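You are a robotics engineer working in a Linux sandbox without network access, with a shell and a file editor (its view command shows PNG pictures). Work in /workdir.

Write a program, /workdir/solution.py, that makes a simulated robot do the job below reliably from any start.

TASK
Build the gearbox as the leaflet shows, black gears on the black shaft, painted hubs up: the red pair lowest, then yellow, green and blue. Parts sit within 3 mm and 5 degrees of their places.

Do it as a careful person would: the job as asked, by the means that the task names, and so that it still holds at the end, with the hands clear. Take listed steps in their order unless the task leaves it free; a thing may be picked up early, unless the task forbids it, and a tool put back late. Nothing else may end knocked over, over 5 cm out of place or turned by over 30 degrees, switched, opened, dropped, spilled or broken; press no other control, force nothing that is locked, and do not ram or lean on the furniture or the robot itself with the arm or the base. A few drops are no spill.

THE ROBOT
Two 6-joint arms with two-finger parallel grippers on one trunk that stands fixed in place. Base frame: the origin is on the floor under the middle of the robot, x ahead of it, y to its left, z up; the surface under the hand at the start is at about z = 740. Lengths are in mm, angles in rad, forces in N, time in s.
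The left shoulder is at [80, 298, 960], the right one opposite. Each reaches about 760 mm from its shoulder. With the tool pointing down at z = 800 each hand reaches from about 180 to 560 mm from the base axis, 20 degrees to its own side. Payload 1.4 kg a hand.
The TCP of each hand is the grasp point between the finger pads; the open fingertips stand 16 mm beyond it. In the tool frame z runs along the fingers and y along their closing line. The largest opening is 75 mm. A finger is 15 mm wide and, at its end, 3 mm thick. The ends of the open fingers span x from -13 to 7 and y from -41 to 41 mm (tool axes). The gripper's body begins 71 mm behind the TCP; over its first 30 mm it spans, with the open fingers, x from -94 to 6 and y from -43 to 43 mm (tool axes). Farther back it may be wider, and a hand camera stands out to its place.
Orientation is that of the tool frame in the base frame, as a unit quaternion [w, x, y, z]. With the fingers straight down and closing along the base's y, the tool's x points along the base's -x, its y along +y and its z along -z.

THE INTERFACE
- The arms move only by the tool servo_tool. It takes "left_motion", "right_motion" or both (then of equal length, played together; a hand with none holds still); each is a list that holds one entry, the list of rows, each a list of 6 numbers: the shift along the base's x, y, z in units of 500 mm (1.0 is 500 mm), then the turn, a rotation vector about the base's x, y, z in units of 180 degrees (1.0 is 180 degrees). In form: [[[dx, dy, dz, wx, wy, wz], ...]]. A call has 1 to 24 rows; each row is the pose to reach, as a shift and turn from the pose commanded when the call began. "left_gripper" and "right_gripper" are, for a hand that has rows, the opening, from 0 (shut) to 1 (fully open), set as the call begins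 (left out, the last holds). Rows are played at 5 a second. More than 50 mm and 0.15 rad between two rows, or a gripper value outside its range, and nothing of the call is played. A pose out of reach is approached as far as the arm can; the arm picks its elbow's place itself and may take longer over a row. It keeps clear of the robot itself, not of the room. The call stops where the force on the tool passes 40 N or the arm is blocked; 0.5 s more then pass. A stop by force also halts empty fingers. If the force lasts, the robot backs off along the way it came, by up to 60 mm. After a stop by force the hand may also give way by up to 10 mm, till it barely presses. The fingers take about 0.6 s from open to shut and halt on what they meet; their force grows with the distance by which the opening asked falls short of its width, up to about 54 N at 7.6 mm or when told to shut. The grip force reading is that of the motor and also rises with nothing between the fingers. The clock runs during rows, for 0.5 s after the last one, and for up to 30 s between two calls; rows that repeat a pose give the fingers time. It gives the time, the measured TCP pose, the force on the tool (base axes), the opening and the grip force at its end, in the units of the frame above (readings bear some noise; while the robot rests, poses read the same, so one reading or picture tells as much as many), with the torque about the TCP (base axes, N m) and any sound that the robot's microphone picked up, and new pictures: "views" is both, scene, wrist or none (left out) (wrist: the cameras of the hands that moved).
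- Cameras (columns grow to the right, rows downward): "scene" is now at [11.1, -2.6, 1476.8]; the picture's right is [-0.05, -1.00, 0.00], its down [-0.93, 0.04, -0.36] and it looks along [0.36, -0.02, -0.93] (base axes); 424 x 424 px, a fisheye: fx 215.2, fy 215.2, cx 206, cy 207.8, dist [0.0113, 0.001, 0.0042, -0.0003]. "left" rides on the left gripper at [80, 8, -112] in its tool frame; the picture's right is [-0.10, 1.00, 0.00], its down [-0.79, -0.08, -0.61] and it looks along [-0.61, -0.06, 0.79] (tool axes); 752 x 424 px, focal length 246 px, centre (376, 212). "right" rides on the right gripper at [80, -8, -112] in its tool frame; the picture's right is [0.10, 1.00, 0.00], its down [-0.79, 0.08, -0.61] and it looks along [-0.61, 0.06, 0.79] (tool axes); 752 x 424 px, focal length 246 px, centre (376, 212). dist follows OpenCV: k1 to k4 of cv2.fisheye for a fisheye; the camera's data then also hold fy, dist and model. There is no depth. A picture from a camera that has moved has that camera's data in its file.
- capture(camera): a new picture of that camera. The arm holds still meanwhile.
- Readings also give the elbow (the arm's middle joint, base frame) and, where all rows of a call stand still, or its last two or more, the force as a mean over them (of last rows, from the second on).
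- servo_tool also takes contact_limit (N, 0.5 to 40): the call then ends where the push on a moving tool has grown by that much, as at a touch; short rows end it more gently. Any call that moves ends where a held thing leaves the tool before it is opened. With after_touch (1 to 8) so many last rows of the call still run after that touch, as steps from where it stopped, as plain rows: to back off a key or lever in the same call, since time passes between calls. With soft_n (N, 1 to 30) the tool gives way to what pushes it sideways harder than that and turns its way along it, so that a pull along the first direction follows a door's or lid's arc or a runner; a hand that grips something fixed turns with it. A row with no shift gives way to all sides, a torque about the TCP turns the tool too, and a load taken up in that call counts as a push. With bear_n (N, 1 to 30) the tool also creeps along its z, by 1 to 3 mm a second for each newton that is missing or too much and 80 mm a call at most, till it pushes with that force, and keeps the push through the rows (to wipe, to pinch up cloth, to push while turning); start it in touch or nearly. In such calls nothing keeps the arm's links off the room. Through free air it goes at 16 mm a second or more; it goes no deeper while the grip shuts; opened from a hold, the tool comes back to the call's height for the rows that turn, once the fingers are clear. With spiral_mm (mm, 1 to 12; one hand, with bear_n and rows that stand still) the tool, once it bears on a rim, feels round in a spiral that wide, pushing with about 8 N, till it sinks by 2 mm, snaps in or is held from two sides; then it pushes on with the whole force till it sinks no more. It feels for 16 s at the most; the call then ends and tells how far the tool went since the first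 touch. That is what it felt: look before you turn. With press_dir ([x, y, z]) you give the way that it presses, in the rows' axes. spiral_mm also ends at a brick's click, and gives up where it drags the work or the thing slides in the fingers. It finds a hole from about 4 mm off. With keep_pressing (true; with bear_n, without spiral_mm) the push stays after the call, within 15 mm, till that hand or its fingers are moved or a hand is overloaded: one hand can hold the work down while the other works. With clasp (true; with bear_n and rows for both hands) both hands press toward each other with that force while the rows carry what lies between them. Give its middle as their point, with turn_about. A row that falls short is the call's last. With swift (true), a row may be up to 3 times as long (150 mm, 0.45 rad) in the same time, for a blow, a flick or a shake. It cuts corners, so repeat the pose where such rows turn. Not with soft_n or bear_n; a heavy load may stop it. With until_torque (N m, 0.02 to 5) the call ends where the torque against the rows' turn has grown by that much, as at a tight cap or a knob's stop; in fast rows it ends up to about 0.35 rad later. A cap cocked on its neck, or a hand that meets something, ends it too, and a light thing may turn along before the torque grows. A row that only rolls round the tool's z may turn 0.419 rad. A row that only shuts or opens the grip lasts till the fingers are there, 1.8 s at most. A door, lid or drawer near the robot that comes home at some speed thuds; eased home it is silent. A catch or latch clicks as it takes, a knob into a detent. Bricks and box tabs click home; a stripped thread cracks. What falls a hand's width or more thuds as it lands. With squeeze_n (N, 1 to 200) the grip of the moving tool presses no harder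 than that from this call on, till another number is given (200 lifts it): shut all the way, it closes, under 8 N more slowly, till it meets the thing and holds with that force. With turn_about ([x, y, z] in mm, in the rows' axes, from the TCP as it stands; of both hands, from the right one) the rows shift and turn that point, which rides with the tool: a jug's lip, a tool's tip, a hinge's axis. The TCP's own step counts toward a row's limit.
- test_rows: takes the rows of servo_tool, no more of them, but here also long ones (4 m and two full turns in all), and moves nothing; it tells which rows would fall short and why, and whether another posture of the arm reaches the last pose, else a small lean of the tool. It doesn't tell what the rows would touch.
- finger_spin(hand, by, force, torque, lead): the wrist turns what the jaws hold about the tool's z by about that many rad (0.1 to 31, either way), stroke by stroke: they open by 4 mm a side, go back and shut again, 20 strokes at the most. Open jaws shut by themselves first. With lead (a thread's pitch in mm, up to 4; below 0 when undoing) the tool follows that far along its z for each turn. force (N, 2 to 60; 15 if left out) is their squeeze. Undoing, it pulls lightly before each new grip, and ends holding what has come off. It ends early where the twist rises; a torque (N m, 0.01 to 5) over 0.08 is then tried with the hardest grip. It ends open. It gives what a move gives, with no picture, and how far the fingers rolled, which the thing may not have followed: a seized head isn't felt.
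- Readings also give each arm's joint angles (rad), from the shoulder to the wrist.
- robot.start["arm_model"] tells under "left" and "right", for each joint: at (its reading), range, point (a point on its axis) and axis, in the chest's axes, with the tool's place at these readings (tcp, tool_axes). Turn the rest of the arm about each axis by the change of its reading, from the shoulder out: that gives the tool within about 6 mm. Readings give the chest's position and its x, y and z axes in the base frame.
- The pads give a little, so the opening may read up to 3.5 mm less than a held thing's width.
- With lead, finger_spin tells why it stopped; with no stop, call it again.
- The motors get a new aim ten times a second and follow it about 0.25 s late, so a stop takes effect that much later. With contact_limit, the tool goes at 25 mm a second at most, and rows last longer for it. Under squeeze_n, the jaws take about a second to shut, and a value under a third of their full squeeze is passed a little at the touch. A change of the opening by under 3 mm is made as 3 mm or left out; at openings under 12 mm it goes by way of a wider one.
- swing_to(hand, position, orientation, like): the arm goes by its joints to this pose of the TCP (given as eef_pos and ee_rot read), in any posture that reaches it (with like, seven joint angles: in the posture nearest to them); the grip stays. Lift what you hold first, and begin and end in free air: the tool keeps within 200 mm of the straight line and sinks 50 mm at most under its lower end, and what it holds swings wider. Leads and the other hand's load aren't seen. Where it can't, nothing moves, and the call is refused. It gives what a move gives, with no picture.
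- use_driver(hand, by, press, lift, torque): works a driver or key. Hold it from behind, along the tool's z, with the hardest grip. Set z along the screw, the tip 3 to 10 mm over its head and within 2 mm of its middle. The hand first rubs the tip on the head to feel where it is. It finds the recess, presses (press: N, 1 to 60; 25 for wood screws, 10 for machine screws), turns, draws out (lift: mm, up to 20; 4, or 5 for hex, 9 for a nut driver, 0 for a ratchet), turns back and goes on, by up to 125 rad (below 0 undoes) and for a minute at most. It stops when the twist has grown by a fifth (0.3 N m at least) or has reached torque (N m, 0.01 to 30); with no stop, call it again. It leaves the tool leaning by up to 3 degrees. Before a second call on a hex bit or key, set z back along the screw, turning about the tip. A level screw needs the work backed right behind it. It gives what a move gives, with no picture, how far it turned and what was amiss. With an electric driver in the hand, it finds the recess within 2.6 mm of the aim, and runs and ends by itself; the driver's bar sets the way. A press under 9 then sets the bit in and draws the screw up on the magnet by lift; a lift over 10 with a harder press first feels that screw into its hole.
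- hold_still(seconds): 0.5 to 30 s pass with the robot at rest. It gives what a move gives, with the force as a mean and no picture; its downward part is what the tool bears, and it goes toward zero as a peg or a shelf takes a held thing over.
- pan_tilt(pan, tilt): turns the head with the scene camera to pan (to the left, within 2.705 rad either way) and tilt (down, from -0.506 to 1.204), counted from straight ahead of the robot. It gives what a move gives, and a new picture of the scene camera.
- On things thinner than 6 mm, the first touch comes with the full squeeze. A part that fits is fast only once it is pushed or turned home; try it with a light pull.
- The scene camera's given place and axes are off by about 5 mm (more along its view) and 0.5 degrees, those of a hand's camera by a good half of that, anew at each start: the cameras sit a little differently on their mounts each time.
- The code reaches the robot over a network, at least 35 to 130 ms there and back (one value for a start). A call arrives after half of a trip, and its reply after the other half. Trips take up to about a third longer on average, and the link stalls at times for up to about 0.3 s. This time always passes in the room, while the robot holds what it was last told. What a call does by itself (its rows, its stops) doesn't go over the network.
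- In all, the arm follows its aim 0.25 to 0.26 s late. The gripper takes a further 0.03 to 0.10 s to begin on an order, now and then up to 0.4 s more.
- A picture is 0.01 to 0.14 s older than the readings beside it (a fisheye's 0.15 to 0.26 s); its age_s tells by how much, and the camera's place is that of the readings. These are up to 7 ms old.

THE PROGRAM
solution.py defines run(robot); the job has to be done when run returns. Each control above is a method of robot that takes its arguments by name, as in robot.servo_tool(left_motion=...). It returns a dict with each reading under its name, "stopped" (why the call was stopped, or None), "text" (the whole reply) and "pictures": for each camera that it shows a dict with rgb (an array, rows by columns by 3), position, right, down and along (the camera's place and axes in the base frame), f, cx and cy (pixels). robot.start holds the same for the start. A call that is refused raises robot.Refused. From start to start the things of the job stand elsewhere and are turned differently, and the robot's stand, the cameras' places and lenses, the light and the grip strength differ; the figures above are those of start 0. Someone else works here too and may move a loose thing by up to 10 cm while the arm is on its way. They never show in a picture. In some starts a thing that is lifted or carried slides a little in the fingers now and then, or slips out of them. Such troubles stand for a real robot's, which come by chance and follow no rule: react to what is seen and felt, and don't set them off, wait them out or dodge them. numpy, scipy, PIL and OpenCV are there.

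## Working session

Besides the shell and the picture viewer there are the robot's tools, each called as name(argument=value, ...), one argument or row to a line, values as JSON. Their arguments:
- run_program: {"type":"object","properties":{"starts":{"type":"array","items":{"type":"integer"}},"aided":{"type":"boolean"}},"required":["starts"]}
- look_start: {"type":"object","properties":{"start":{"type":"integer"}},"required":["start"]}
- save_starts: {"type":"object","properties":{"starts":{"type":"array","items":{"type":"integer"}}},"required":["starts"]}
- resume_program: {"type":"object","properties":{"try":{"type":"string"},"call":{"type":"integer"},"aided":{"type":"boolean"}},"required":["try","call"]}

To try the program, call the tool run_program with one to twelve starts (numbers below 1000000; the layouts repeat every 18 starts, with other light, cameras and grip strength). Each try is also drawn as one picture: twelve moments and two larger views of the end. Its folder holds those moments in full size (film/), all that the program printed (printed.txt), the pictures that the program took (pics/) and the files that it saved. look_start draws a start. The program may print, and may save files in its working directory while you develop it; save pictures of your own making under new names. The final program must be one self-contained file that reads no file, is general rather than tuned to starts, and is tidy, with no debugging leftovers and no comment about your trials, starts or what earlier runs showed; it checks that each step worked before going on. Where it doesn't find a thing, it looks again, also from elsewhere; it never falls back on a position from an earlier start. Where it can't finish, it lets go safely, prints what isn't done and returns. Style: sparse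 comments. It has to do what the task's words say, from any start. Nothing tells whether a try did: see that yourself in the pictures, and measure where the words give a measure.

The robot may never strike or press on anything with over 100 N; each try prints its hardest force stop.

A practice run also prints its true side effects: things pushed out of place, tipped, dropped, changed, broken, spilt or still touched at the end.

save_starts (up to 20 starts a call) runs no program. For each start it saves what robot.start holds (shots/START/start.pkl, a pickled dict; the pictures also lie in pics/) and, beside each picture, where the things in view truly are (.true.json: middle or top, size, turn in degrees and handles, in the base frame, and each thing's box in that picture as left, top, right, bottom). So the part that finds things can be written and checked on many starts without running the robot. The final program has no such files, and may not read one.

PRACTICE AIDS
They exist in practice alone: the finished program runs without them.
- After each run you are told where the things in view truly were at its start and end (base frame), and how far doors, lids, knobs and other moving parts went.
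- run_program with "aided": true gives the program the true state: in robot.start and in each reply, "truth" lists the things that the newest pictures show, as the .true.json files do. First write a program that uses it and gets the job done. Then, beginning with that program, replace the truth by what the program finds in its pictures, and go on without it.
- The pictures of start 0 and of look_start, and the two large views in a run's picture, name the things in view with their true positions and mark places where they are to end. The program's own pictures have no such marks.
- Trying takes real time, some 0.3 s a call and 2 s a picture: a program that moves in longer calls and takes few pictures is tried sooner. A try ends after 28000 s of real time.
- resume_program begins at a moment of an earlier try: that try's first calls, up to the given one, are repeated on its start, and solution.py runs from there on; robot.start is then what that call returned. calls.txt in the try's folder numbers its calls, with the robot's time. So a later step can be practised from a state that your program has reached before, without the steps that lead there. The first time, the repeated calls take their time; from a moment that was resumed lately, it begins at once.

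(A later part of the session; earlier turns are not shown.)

View /workdir/tmp/b.png

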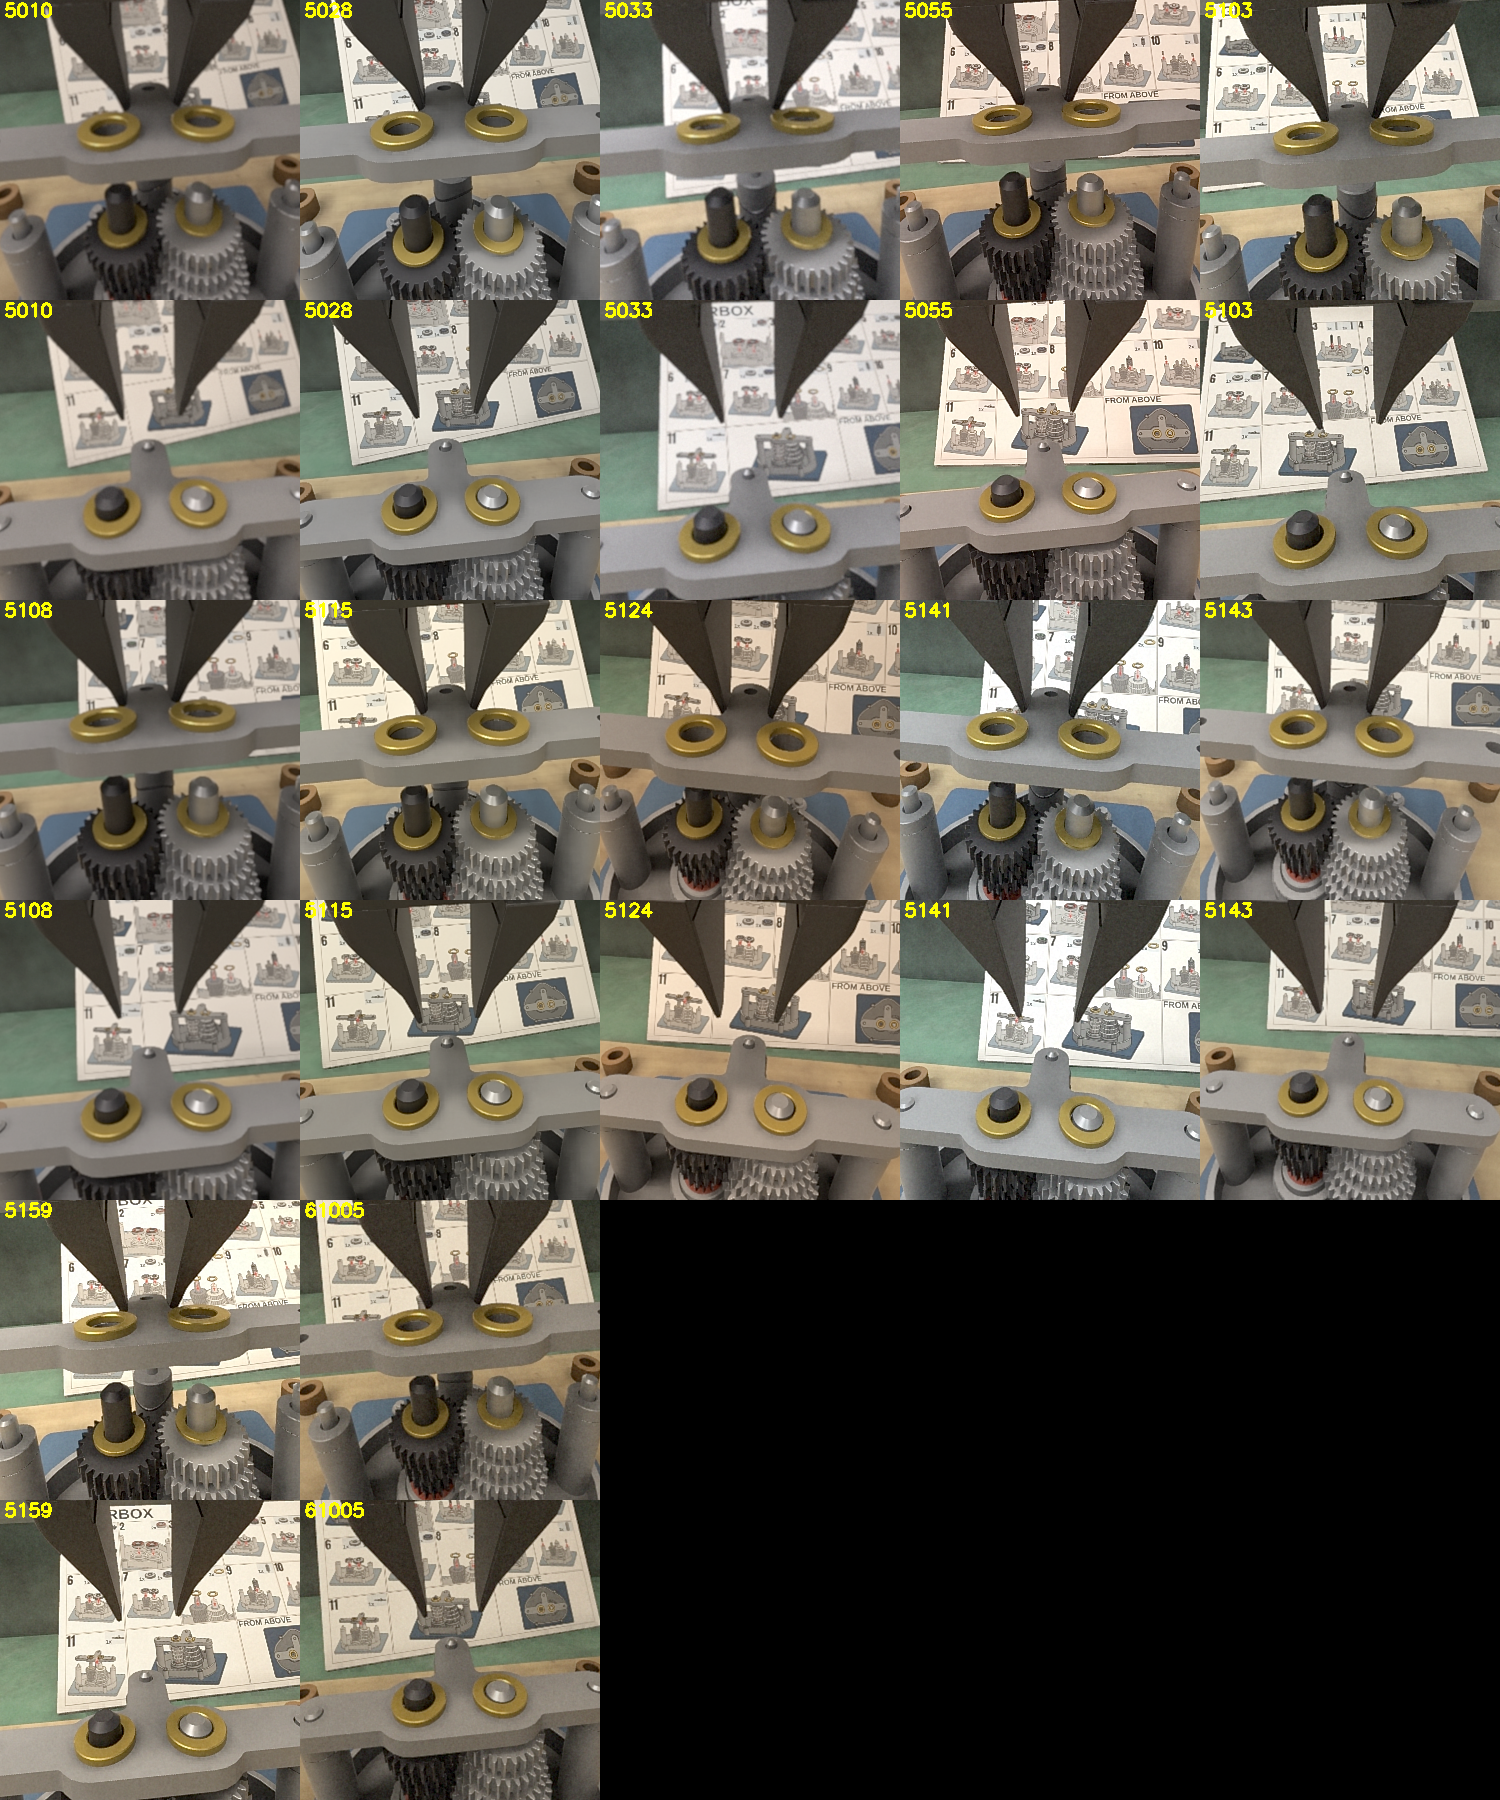

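View /workdir/tmp/a.png

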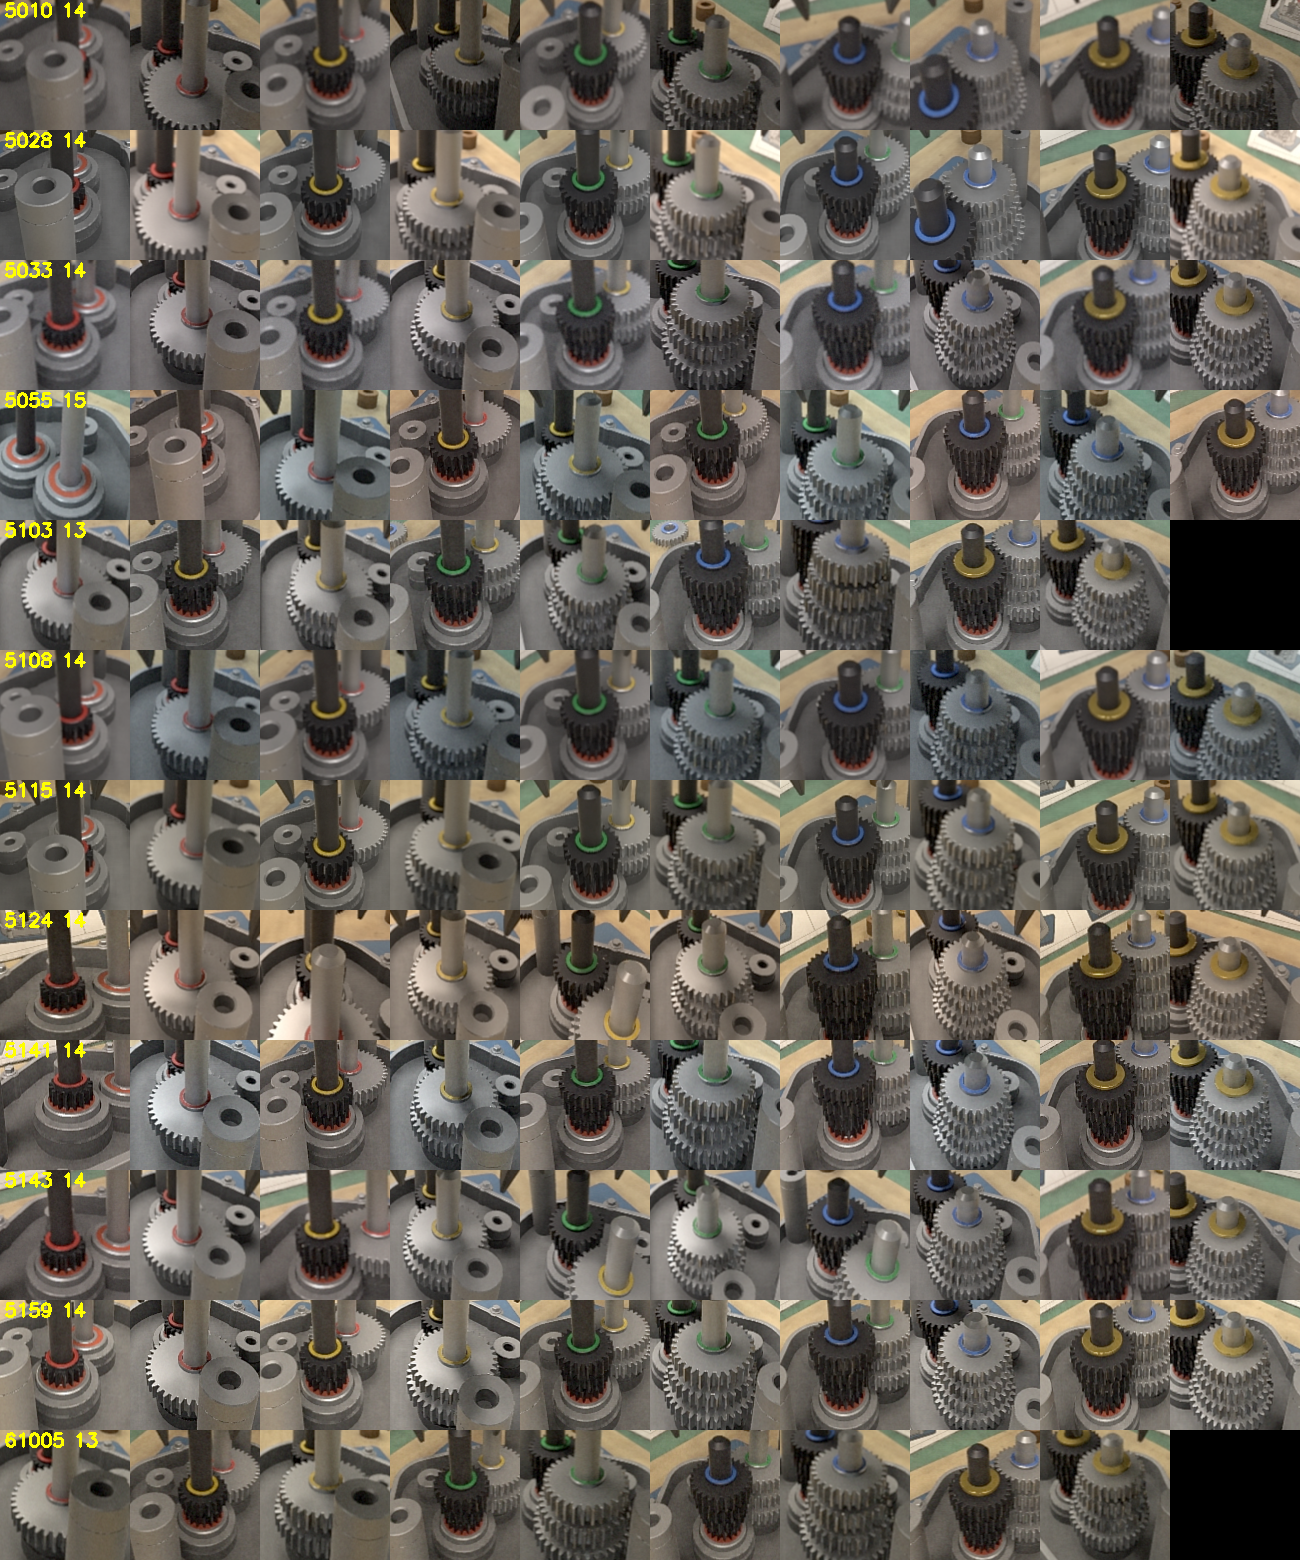

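```bash
cd /workdir && awk '{ $1="";$2="";$3=""; print}' runs/048_start5028/calls.txt | sort | uniq -c | sort -rn | head; grep -n -v "servo_tool$" runs/048_start5028/calls.txt | cut -c1-200 | head -30; sed -n 233,620p dev/job.py
```

```text
    588    servo_tool
     10    swing_to
      1    pan_tilt
3:3 5.8 s pan_tilt
76:76 207.6 s swing_to
92:92 244.9 s swing_to
159:159 393.0 s swing_to
193:193 465.6 s swing_to
205:205 490.9 s swing_to
217:217 515.5 s swing_to
328:328 744.1 s swing_to
481:481 1074.9 s swing_to
539:539 1207.0 s swing_to
579:579 1300.7 s swing_to
            log('   search', other[0], Part(kind, other[1]).centre, Part(kind, other[1]).tilt, *STATE['families'])  # DBG
            if other[0] > merit + (0.25 if part.vague < 1 else -0.1):
                (merit, at), part.vague = other, 2.5
        part.at, part.studied, part.doubted = finder.drum_ends(at) if kind is DRUM else at, True, False
        part.vague = min(part.vague, 1.5 if merit > 0.4 else 2.5)
        truth_of(part, 'studied')  # DBG
        if merit < 0.1:
            self.parts.remove(part)
            self.decoys.append(centre)
            raise Failed(f'the {kind.name} is not where it was seen')

    def sight(self, part, view):
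        """Refines a loose part's pose in a close view; it fails if the part does not show there."""
        finder = self.finder([view], part)
        merit, share, at = finder.polish(part.kind, part.at, part.vague)
        log('   sight', merit, 'share', share, 'seen', finder.score(part.kind, at[None])[1][0], Part(part.kind, at).centre - part.centre)  # DBG
        if share < 0.5 and merit < (-0.35 if part.studied else 0.0) and finder.score(part.kind, at[None])[1][0] > 0.15:
            raise Failed(f'the {part.kind.name} has moved')
        if share > 0.58 or merit > 0.2:
            part.at = at

    def tell_twins(self, part, width):
        """Swaps the names of the twin gears if the one in the fingers has the other's width, and tells whether it did."""
        other = TWINS.get(part.kind)
        if other is None or any(step.part for step in self.steps if step.kind is other):
            return False
        if abs(width - 2 * other.radius) > abs(other.radius - part.kind.radius):
            return False
        for twin in [part, *self.loose(other)]:
            twin.kind, twin.doubted = TWINS[twin.kind], True
        return True

    def pick(self, part, move):
        arm, part.at, part.doubted = move.arm, move.start, True
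        self.swing(arm, self.aloft(arm, part.at @ move.tool), views='wrist', opening=open_to(move.width))
        self.sight(part, self.look(arm))
        must(arm.line(arm.within_reach(shifted(part.at @ move.tool, UP * 35)), views='wrist'))
        self.sight(part, self.look(arm))
        goal = part.at @ move.tool
        if part.kind is WASHER and part.at[2, 3] < ground_level(part.centre[None])[0] + 2:
            goal = shifted(goal, -UP * (1 + ground_gap(carry(goal, hand_points(arm.width)), self.leaflet).min()))
        back = unit(UP - goal[:3, 1] * goal[2, 1])
        must(arm.line(shifted(goal, back * 12), step=12))
        if not arm.settle(goal, PAD, 1.3, back * 9):
            raise Failed(f'the fingers did not get round the {part.kind.name}')
        arm.grip(0, 6)
        log('gripped', arm.width, move.width, pose_gap(arm.hand(), goal)[:3])  # DBG
        truth_of(part, 'at grip')  # DBG
        mistaken = self.tell_twins(part, arm.width + PAD_GIVE)
        if mistaken or abs(arm.width - move.width + 1) > 4:
            arm.grip(open_to(move.width))
            raise Failed(f'this is the {part.kind.name}' if mistaken else f'the fingers missed the {part.kind.name}')
        self.held, self.holder, self.in_hand = part, arm, inverse(arm.hand()) @ part.at
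        part.vague, part.studied = 5.0 if part.tilt > 60 else part.vague if part.kind.long else 2.5, False
        self.in_hand[1, 3] -= (self.in_hand @ move.tool @ np.r_[PAD, 1])[1]
        must(arm.line(shifted(arm.hand(), back * 25), step=8, rest=0))

    def held_pose(self):
        return self.holder.hand() @ self.in_hand

    def possible_slides(self, hand):
        """How far down the held part may have slid: till it hangs by its tip, and at least till it fits between the fingers."""
        part, points = self.held, self.held.outline()
        overlap = carry(hand @ self.in_hand, points)[:, 2] - carry(hand, hand_points(0))[:, 2].min()
        excess = 2 * np.hypot(points[:, 0], points[:, 1]) - self.holder.width
        least = (overlap[part.kind.tall & (excess > 8)] - 2).max(initial=-8 if part.vague > 3 else -1.5)
        return np.arange(least, overlap[excess > -1].max(initial=max(least + 2, 1.5)), 0.5)

    def measure_held(self, view):
        """Finds how the part really sits in the fingers: its slide and swivel, then the rest. Returns how well it shows there."""
        part, solids, tries, expected = self.held, self.solids(self.held), [], view.hand @ self.in_hand
        slides, pried = self.possible_slides(view.hand), part.vague > 3 and part.kind.tall
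        for swivel in 0.08 * np.arange(-3, 4) if part.kind is PLATE else 0.04 * np.arange(-15, 16) if pried else [0]:
            turn = view.hand @ pose(PAD, about(LEFT, swivel)) @ pose(-PAD) @ inverse(view.hand)
            part.at, down = turn @ expected, -turn[:3, 2]
            scores = slide_scores(part, view, slides, down, solids) + 0.08 * np.exp(-0.5 * slides ** 2) * (swivel == 0)
            best = np.argmax(scores - 0.004 * slides)
            part.at = shifted(part.at, down * slides[best])
            sides = view.strength(facing_edges(part, view, part.kind.edges, solids)).mean() - 0.15 * (swivel != 0) if pried else 0
            tries.append((scores[best] - 0.004 * slides[best] + sides, scores[best], swivel, part.at))
        _, score, swivel, rough = max(tries, key=lambda t: t[0])
        slid = (score > 0.32 or slides[0] > 0) and np.linalg.norm(pose_gap(rough, expected) / [3, 3, 2.5, 0.05, 0.05, 0.05]) > 1
        part.at = rough = rough if slid else expected
        closing, depth = view.hand[:3, 1], 1.2 if slid else min(part.vague, 1.2 if part.kind.long else 2.5)
        axes = np.kron(np.eye(2), np.c_[unit(np.cross(closing, rough[:3, 2])), closing, rough[:3, 2]])
        spread = doubt([depth, 0.5, 2 if part.vague > 3 else 0.8], [1, 0.2, 0.01] if part.kind.long else [1, 1.5, 1])
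        share = fit_part(part, [view], axes @ spread @ axes.T, solids, (4, 3, 2, 1.5), held=True)
        log('in hand', score, 'tilt', part.tilt, 'slid', expected[2, 3] - rough[2, 3], 'share', share, pose_gap(part.at, rough)[:3], np.degrees(pose_gap(part.at, rough)[3:]))  # DBG
        part.at = part.at if share > 0.3 else rough
        score -= 0.08 * (part.vague > 3 and share < 0.1)
        self.in_hand, part.vague = inverse(view.hand) @ part.at, part.vague if pried and abs(swivel) > 0.1 else min(part.vague, 2.5)
        truth_of(part, 'in hand')  # DBG
        return score

    def best_place(self, places, extra, rise=25):
        arm = self.holder
        cost, hands = best_hands(arm, places, extra, inverse(self.in_hand)[None], np.array([arm.width + 6]), self.around(self.held), rise)
        return cost[0], hands[0] @ self.in_hand

    def let_go(self, **options):
        arm, self.held = self.holder, None
        arm.grip(arm.width + 8)
        must(arm.line(arm.within_reach(shifted(arm.hand(), UP * 45)), step=12, **options))

    def set_down(self, end, rest):
        arm, part = self.holder, self.held
        self.travel(arm, shifted(end, UP * (25 + self.slack())) @ inverse(self.in_hand), views='wrist')
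        view = self.look(arm)
        if rest[2, 2] > 0.9:
            self.measure_held(view)
        arm.line(shifted(end, UP * 6) @ inverse(self.in_hand), step=10)
        arm.line(shifted(end, -UP * 2) @ inverse(self.in_hand), step=3, free=False, contact_limit=10)
        log('set down', self.held_pose()[:3, 3], end[:3, 3])  # DBG
        part.at, part.vague, part.doubted = rest, 2.5, min(rest[2, 2], end[2, 2]) < 0.99 or part.kind.tall
        self.let_go(rest=0)

    def put_aside(self):
        """Sets the held part down at a free spot, in whatever way the grasp allows."""
        part, posts = self.held, self.around(self.held)[0]
        ways = []
        for rest, slanting in stations(part.kind, self.holder.board, posts, False):
            places = np.r_[rest, slanting]
            cost, end = self.best_place(places, falls(places) + 2 - 2 * abs(rest[0, 2, 2]))
            ways.append((cost, end if np.isfinite(cost) else rest[0], rest[0]))
        cost, end, rest = min(ways, key=lambda way: way[0])
        if not np.isfinite(cost):
            end = pose(rest[:3, 3], self.held_pose()[:3, :3])
            end[2, 3] -= carry(end @ inverse(self.in_hand), self.carried_points(self.holder))[:, 2].min()
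        self.set_down(end, rest)

    def insert(self, step, end, farther):
        """One try at bringing the held part into its place, aiming so much farther from the camera.

        Tells whether it is in far enough to be let go.
        """
        arm = self.holder
        entry = shifted(end, UP * (step.at[2, 3] + step.depth - end[2, 3]))
        self.travel(arm, shifted(entry, UP * (22 + self.slack())) @ inverse(self.in_hand), views='wrist')
        view, planned = self.look(arm), self.in_hand
        clear = self.measure_held(view)
        if clear < 0.28 and self.mishaps < 3:
            raise Failed(f'the {step.kind.name} does not show as it should in the fingers')
        change = np.linalg.norm(pose_gap(self.in_hand, planned) / [4, 4, 4, 0.12, 0.12, 0.12])
        if change > 3 and step.kind.tall:
            raise Failed(f'the {step.kind.name} has slid in the fingers')
        if change > 1:
            return False
        if step.onto:
            spindle = Part(step.onto.kind, step.onto.at)
            if fit_part(spindle, [view], doubt([0.5, 0.5, 0.3], [0.8, 0.8, 0.01]), self.solids(step.onto.part)) > 0.15:
                step.onto.part.at, entry[:2, 3] = spindle.at, carry(spindle.at, UP[None] * spindle.kind.height)[0, :2]
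            log('shaft top', entry[:2, 3])  # DBG
        entry = shifted(entry, farther * unit((entry[:3, 3] - view.eye) * [1, 1, 0]))
        tool = inverse(self.in_hand)
        if not arm.settle(shifted(entry, UP * 3) @ tool, self.in_hand[:3, 3], 0.8):
            return False
        first = shifted(entry, -UP * min(6, entry[2, 3] - end[2, 3] + 2))
        stopped = arm.line(first @ tool, step=2, free=False)
        log('entered', bool(stopped), self.held_pose()[:3, 3], arm.reply[arm.name + '_force'])  # DBG
        if stopped or self.held_pose()[2, 3] > entry[2, 3] - 2.5:
            arm.grip(None, 3, bear_n=10, spiral_mm=4, press_dir=[0, 0, -1])
            log('spiral', self.held_pose()[:3, 3], arm.reply[arm.name + '_force'])  # DBG
        entered = self.off_line(entry) < (5 if step.onto else 8) and self.held_pose()[2, 3] < entry[2, 3] - 1.5
        if entered and self.push_home(step, end, entry):
            return True
        self.held.vague = 3.5
        must(arm.line(shifted(arm.hand(), UP * (entry[2, 3] + 15 - self.held_pose()[2, 3])), step=8, rest=0, free=False))
        return False

    def off_line(self, place):
        return np.linalg.norm(self.held_pose()[:2, 3] - place[:2, 3])

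    def push_home(self, step, end, entry):
        """Lowers the held part until it is in far enough; one that cannot slide on by itself, until it is felt to sit."""
        enough = end[2, 3] + 2.5 if step.onto is None else entry[2, 3] - 7
        for beyond in (0 if step.onto else 4, 9, 15):
            stopped = self.holder.line(shifted(end, -UP * beyond) @ inverse(self.in_hand), step=4, free=False, contact_limit=14)
            foot = self.held_pose()[:3, 3]
            log('down', bool(stopped), foot, 'end', end[2, 3], self.holder.reply[self.holder.name + '_force'])  # DBG
            if not self.holding():
                raise Failed(f'the {step.kind.name} slipped out')
            jammed = self.holder.reply[self.holder.name + '_force'][2] > 19 and foot[2] > enough
            if jammed or self.off_line(end) > 8:
                return False
            if foot[2] < enough and (step.slide or stopped or foot[2] > end[2, 3] - beyond + 1.5):
                break
        return foot[2] < enough

    def fit(self, step, end):
        arm, part = self.holder, self.held
        for farther in (0, -1.5, -4, 2.5, -6.5, 0):
            if self.insert(step, end, farther):
                break
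            cost, end = self.best_place(*step.places(), step.depth + 10)
            if not np.isfinite(cost):
                raise Failed(f'the {part.kind.name} has shifted in the fingers')
        else:
            raise Failed(f'the {part.kind.name} did not go in')
        part.at, part.fitted, step.part = step.at, True, part
        self.let_go(views='wrist')
        self.check(step, [self.look(arm)])

    def rests_at(self, step, views):
        """How well the fitted part shows on its way in, and how far above its place."""
        part, best = step.part, (-1.0, 0.0)
        play = 0.7 + 0.02 * step.at[2, 3] * bool(step.onto)
        for lift in np.arange(0, step.depth + 3, 4.0):
            part.at = shifted(step.at, UP * lift)
            share = fit_part(part, views, doubt([play, play, 1.5], [1, 1, 1]), self.solids(part), (2 + 2 * play, 3, 2, 1.5))
            best = max(best, ((share + clarity(part, views, self.solids(part))) / 2 - 0.15 * (lift > 0), part.at[2, 3] - step.at[2, 3]))
            if best[0] > 0.6:
                break
        part.at = step.at
        filled = min(hole_brightness(step.at[:3, 3] + UP * step.depth, views) / 0.48, 1) if part.kind is DOWEL else 1
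        log('placed', *best, filled)  # DBG
        truth_of(part, 'placed')  # DBG
        return best[0] * filled ** 2, best[1]

    def check(self, step, views):
        """Makes sure by sight that the part sits in its place; if not, it counts as loose again."""
        part = step.part
        sure, lift = self.rests_at(step, views)
        if sure < 0.5 or lift > 2:
            sure, lift = self.rests_at(step, self.look_around(part.centre))
        if sure > 0.35 and lift > 2.5:
            part.at, part.vague, part.fitted, step.part = shifted(step.at, UP * lift), 0.4, False, None
            part.studied, part.doubted = True, False
            raise Failed(f'the {part.kind.name} is not all the way down')
        if sure < 0.4:
            self.parts.remove(part)
            if self.seek(part.kind, floor=0.45) or sure < (0.28 if step.onto else 0.36):
                step.part = None
                raise Failed(f'the {part.kind.name} is not in its place')
            self.parts.append(part)
            print(f'The {part.kind.name} shows only faintly in its place, but nowhere else.')

    def holding(self):
        return self.held is not None and self.holder.width > 3

    def recover(self):
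        """After a failed move: finds a part that has fallen, or sets down one that is still held."""
        if self.held:
            self.holder.grip(None, 3)
        if self.holding():
            self.put_aside()
        elif self.held:
            part, near, self.held = self.held, self.held_pose()[:3, 3], None
            self.parts.remove(part)
            self.decoys = []
            self.seek(part.kind, near)

    def loose(self, kind):
        return [part for part in self.parts if part.kind is kind and not part.fitted]

    def advance(self, step):
        """Makes one move toward finishing the step."""
        if not self.loose(step.kind) and not self.seek(step.kind):
            self.decoys = []
            raise Failed(f'no {step.kind.name} is in sight')
        for part in sorted(self.loose(step.kind), key=lambda p: np.linalg.norm(p.centre - 5 * step.at[:3, 3])):
            log('=====', step.kind.name, part.centre, part.tilt)  # DBG
            if part.doubted:
                self.study(part)
            move = plan_move(self.arms, part, step, self.around(part), lambda n: self.random.random(n) * 0.5 * max(self.mishaps - 1, 0))
            if move:
                self.pick(part, move)
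                return self.fit(step, move.end) if move.rest is None else self.set_down(move.end, move.rest)
            part.doubted = True
        raise Failed(f'no {step.kind.name} can be taken')

    def attempt(self, *actions):
        """Tells whether the actions ran through."""
        try:
            for action in actions:
                action()
            return True
        except (Failed, self.robot.Refused) as trouble:
            log('FAILED', trouble)  # DBG
            print('Setback:', trouble)
            self.mishaps, self.trouble = self.mishaps + 1, trouble
            return False

    def build(self):
        if not self.parts and not any(self.attempt(self.take_stock) for _ in range(3)):
            return
        checkpoint(self)  # DBG
        for step in self.steps:
            self.mishaps, self.decoys = 0, []
            for _ in range(16):
                if not step.part and self.mishaps < 9:
                    self.attempt(self.recover, lambda: self.advance(step))
                    checkpoint(self)  # DBG
            if not step.part:
                return

    def finish(self):
        undone = [step.kind.name for step in self.steps if not step.part]
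        print(f'Not fitted ({self.trouble}): ' + ', '.join(undone) if undone else 'The gearbox is built.')
        for _ in range(3):
            if self.holding():
                self.attempt(self.put_aside)
        for arm in self.arms:
            if not any(self.attempt(lambda: self.park(arm)) for _ in range(3)):
                print(f'The {arm.name} arm could not be parked: {self.trouble}')


def run(robot):
    cv2.setNumThreads(1)
    job = Job(robot)
    try:
        job.build()
    except (ArithmeticError, LookupError, ValueError) as error:
        job.trouble = error
    job.finish()
```

```bash
cd /workdir && cat tmp/pn.py; for r in 5028 5010; do ls runs/048_start$r/pics/*.png | sed 's/.*pics\///; s/.png//; s/_left/L/; s/_right/R/' | sort -n | tr '\n' ' '; echo; done; sed -n 470,560p runs/048_start5028/calls.txt | awk '{printf "%s:%s ",$1,$2}'
```

```text
# pn.py scale cols x0 x1 y0 y1 run n n n ...  (upright crops by picture number)
import sys,glob,cv2,numpy as np
sc=float(sys.argv[1]);cols=int(sys.argv[2]);x0,x1,y0,y1=map(int,sys.argv[3:7]);ims=[];run=sys.argv[7]
for a in sys.argv[8:]:
    if ':' in a: run,a=a.split(':')
    f=glob.glob(f'/workdir/runs/{run}/pics/{int(a):03d}_*.png')[0]
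    im=cv2.imread(f)[::-1,::-1][y0:y1,x0:x1]; im=(255*(im/255)**.8).astype(np.uint8)
    im=cv2.resize(im,None,fx=sc,fy=sc,interpolation=cv2.INTER_CUBIC if sc>1 else cv2.INTER_AREA)
    cv2.putText(im,f.split('/')[-1][:-4],(4,14),0,.5,(0,255,255),1); ims.append(im)
while len(ims)%cols: ims.append(ims[0]*0)
cv2.imwrite('/workdir/tmp/a.png',np.vstack([np.hstack(ims[i:i+cols]) for i in range(0,len(ims),cols)]))
000L 000R 000_scene 003_scene 004R 005R 007R 008R 010R 011R 014L 016L 017L 019L 020L 022L 023L 025L 038L 050L 055R 057R 065R 074L 075L 084L 100L 114L 117L 118L 126L 134L 137R 138R 146R 158R 161L 163L 169L 179L 183R 184R 193R 194R 195R 196R 197R 204R 216R 219L 220L 230L 231L 232L 233L 234L 243L 244L 245L 246L 247L 256L 257L 258L 259L 260L 271L 280L 284R 285R 295R 307R 310L 311L 318L 329L 332R 333R 340R 351R 355L 356L 357L 358L 359L 366L 374L 375L 385L 390L 393R 395R 396R 397R 398R 407R 415L 416L 422L 433L 435L 436L 443L 454L 456R 457R 464R 475R 478L 479L 488R 489R 490R 491R 492R 493R 494R 495R 502R 508R 510R 511R 512R 513R 524R 533L 535L 536L 537L 538L 549L 560L 564R 565R 566R 567R 568R 575R 585R 587L 588L 590L 591L 594R 595R 596R 597R 599L 600L 602L 603L 604L 605L 606L 613L 622L 632L 635L 636L 642L 654L 
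000L 000R 000_scene 003_scene 004R 005R 007R 008R 010R 011R 014L 016L 017L 019L 020L 022L 023L 025L 036L 042L 047R 049R 058R 067L 068L 077L 079L 080L 081L 082L 091L 107L 119L 122L 123L 134L 136L 137L 138L 139L 141L 142L 143L 145L 146L 147L 148L 150L 163L 178L 191L 200L 214L 224L 228R 229R 237R 249R 253L 254L 261L 268L 272R 273R 281R 291R 294L 295L 302L 307L 310R 311R 318R 331R 334L 335L 347L 359L 363R 364R 375R 386R 389L 390L 391L 392L 394L 405L 411L 412L 419L 426L 429R 430R 431R 432R 433R 441R 448L 449L 455L 465L 467L 468L 480L 491L 495R 496R 502R 513R 515L 516L 524L 535L 537L 538L 545L 552L 554L 555L 556L 558R 559R 560R 561R 562R 571R 583R 586L 587L 593L 602L 
470:1047.5 471:1049.5 472:1053.8 473:1056.0 474:1060.8 475:1062.2 476:1064.6 477:1066.4 478:1067.6 479:1071.0 480:1074.1 481:1074.9 482:1078.3 483:1079.9 484:1081.7 485:1087.8 486:1089.6 487:1091.3 488:1093.5 489:1094.3 490:1095.6 491:1096.4 492:1098.0 493:1100.0 494:1101.9 495:1103.7 496:1107.5 497:1109.1 498:1114.8 499:1115.6 500:1117.2 501:1118.0 502:1119.4 503:1120.3 504:1121.7 505:1123.9 506:1126.2 507:1127.7 508:1129.9 509:1131.1 510:1135.7 511:1138.8 512:1140.5 513:1142.1 514:1146.2 515:1148.6 516:1150.1 517:1151.7 518:1153.7 519:1155.5 520:1157.3 521:1160.6 522:1161.8 523:1164.3 524:1165.1 525:1166.4 526:1167.2 527:1168.6 528:1171.2 529:1179.6 530:1181.2 531:1182.7 532:1184.9 533:1190.1 534:1193.4 535:1196.9 536:1199.7 537:1202.6 538:1206.2 539:1207.0 540:1211.0 541:1214.4 542:1217.1 543:1219.9 544:1225.3 545:1228.5 546:1230.3 547:1231.7 548:1233.9 549:1235.7 550:1237.3 551:1243.9 552:1246.2 553:1247.8 554:1249.4 555:1251.4 556:1253.2 557:1255.2 558:1259.0 559:1260.1 560:1262.7 
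```

View /workdir/runs/048_start5028/film.png

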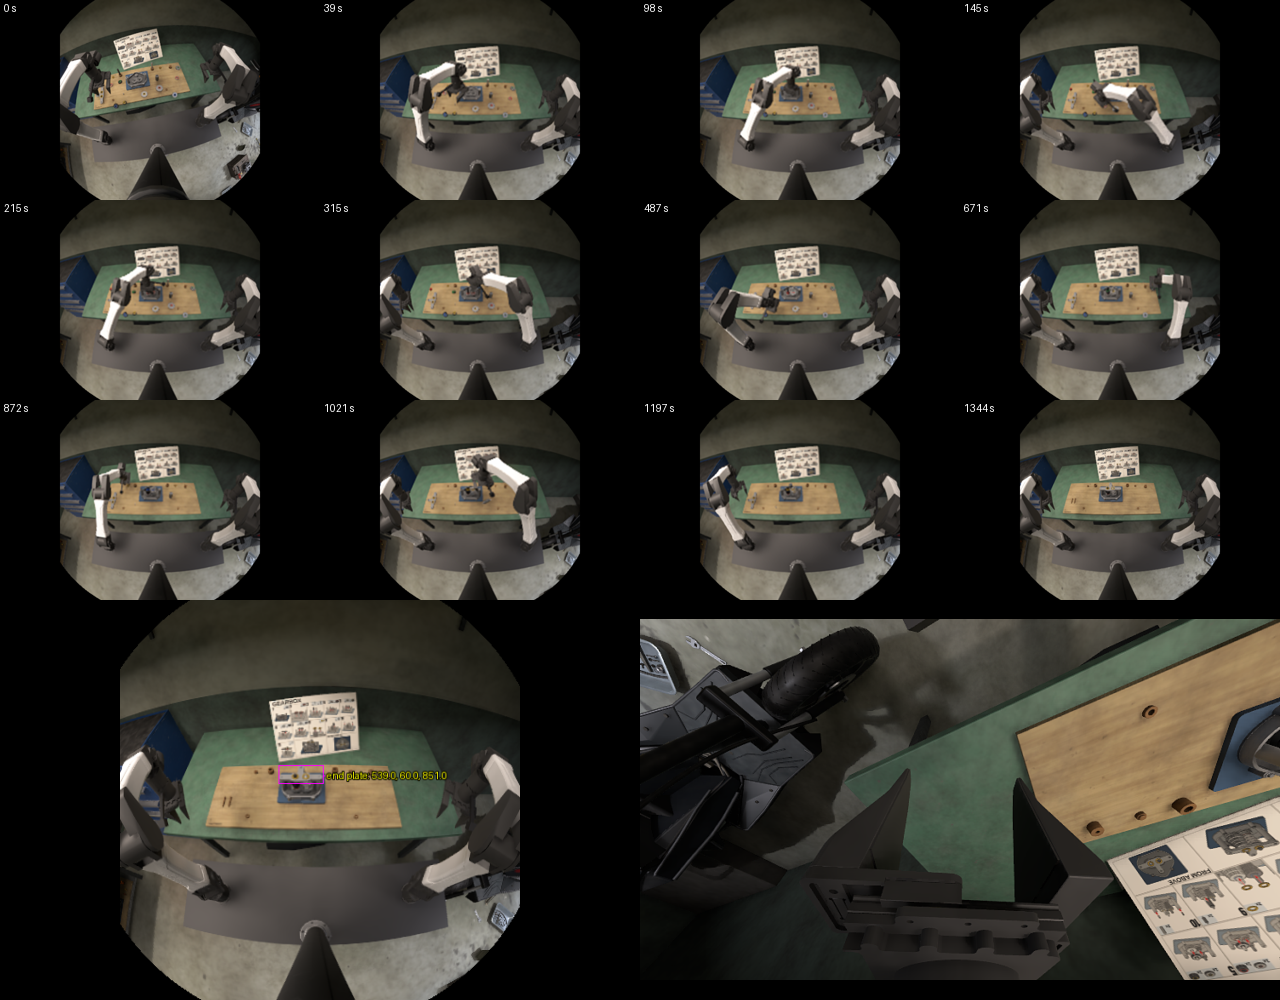

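```bash
cd /workdir && python3 tmp/pn.py 0.6 4 60 700 0 424 048_start5010 67 68 77 79 80 81 82 91 107 119 122 123 134 136 137 138 139 141 142 143 145 146 147 148 150 163 178 191
```

```text
(no output)
```

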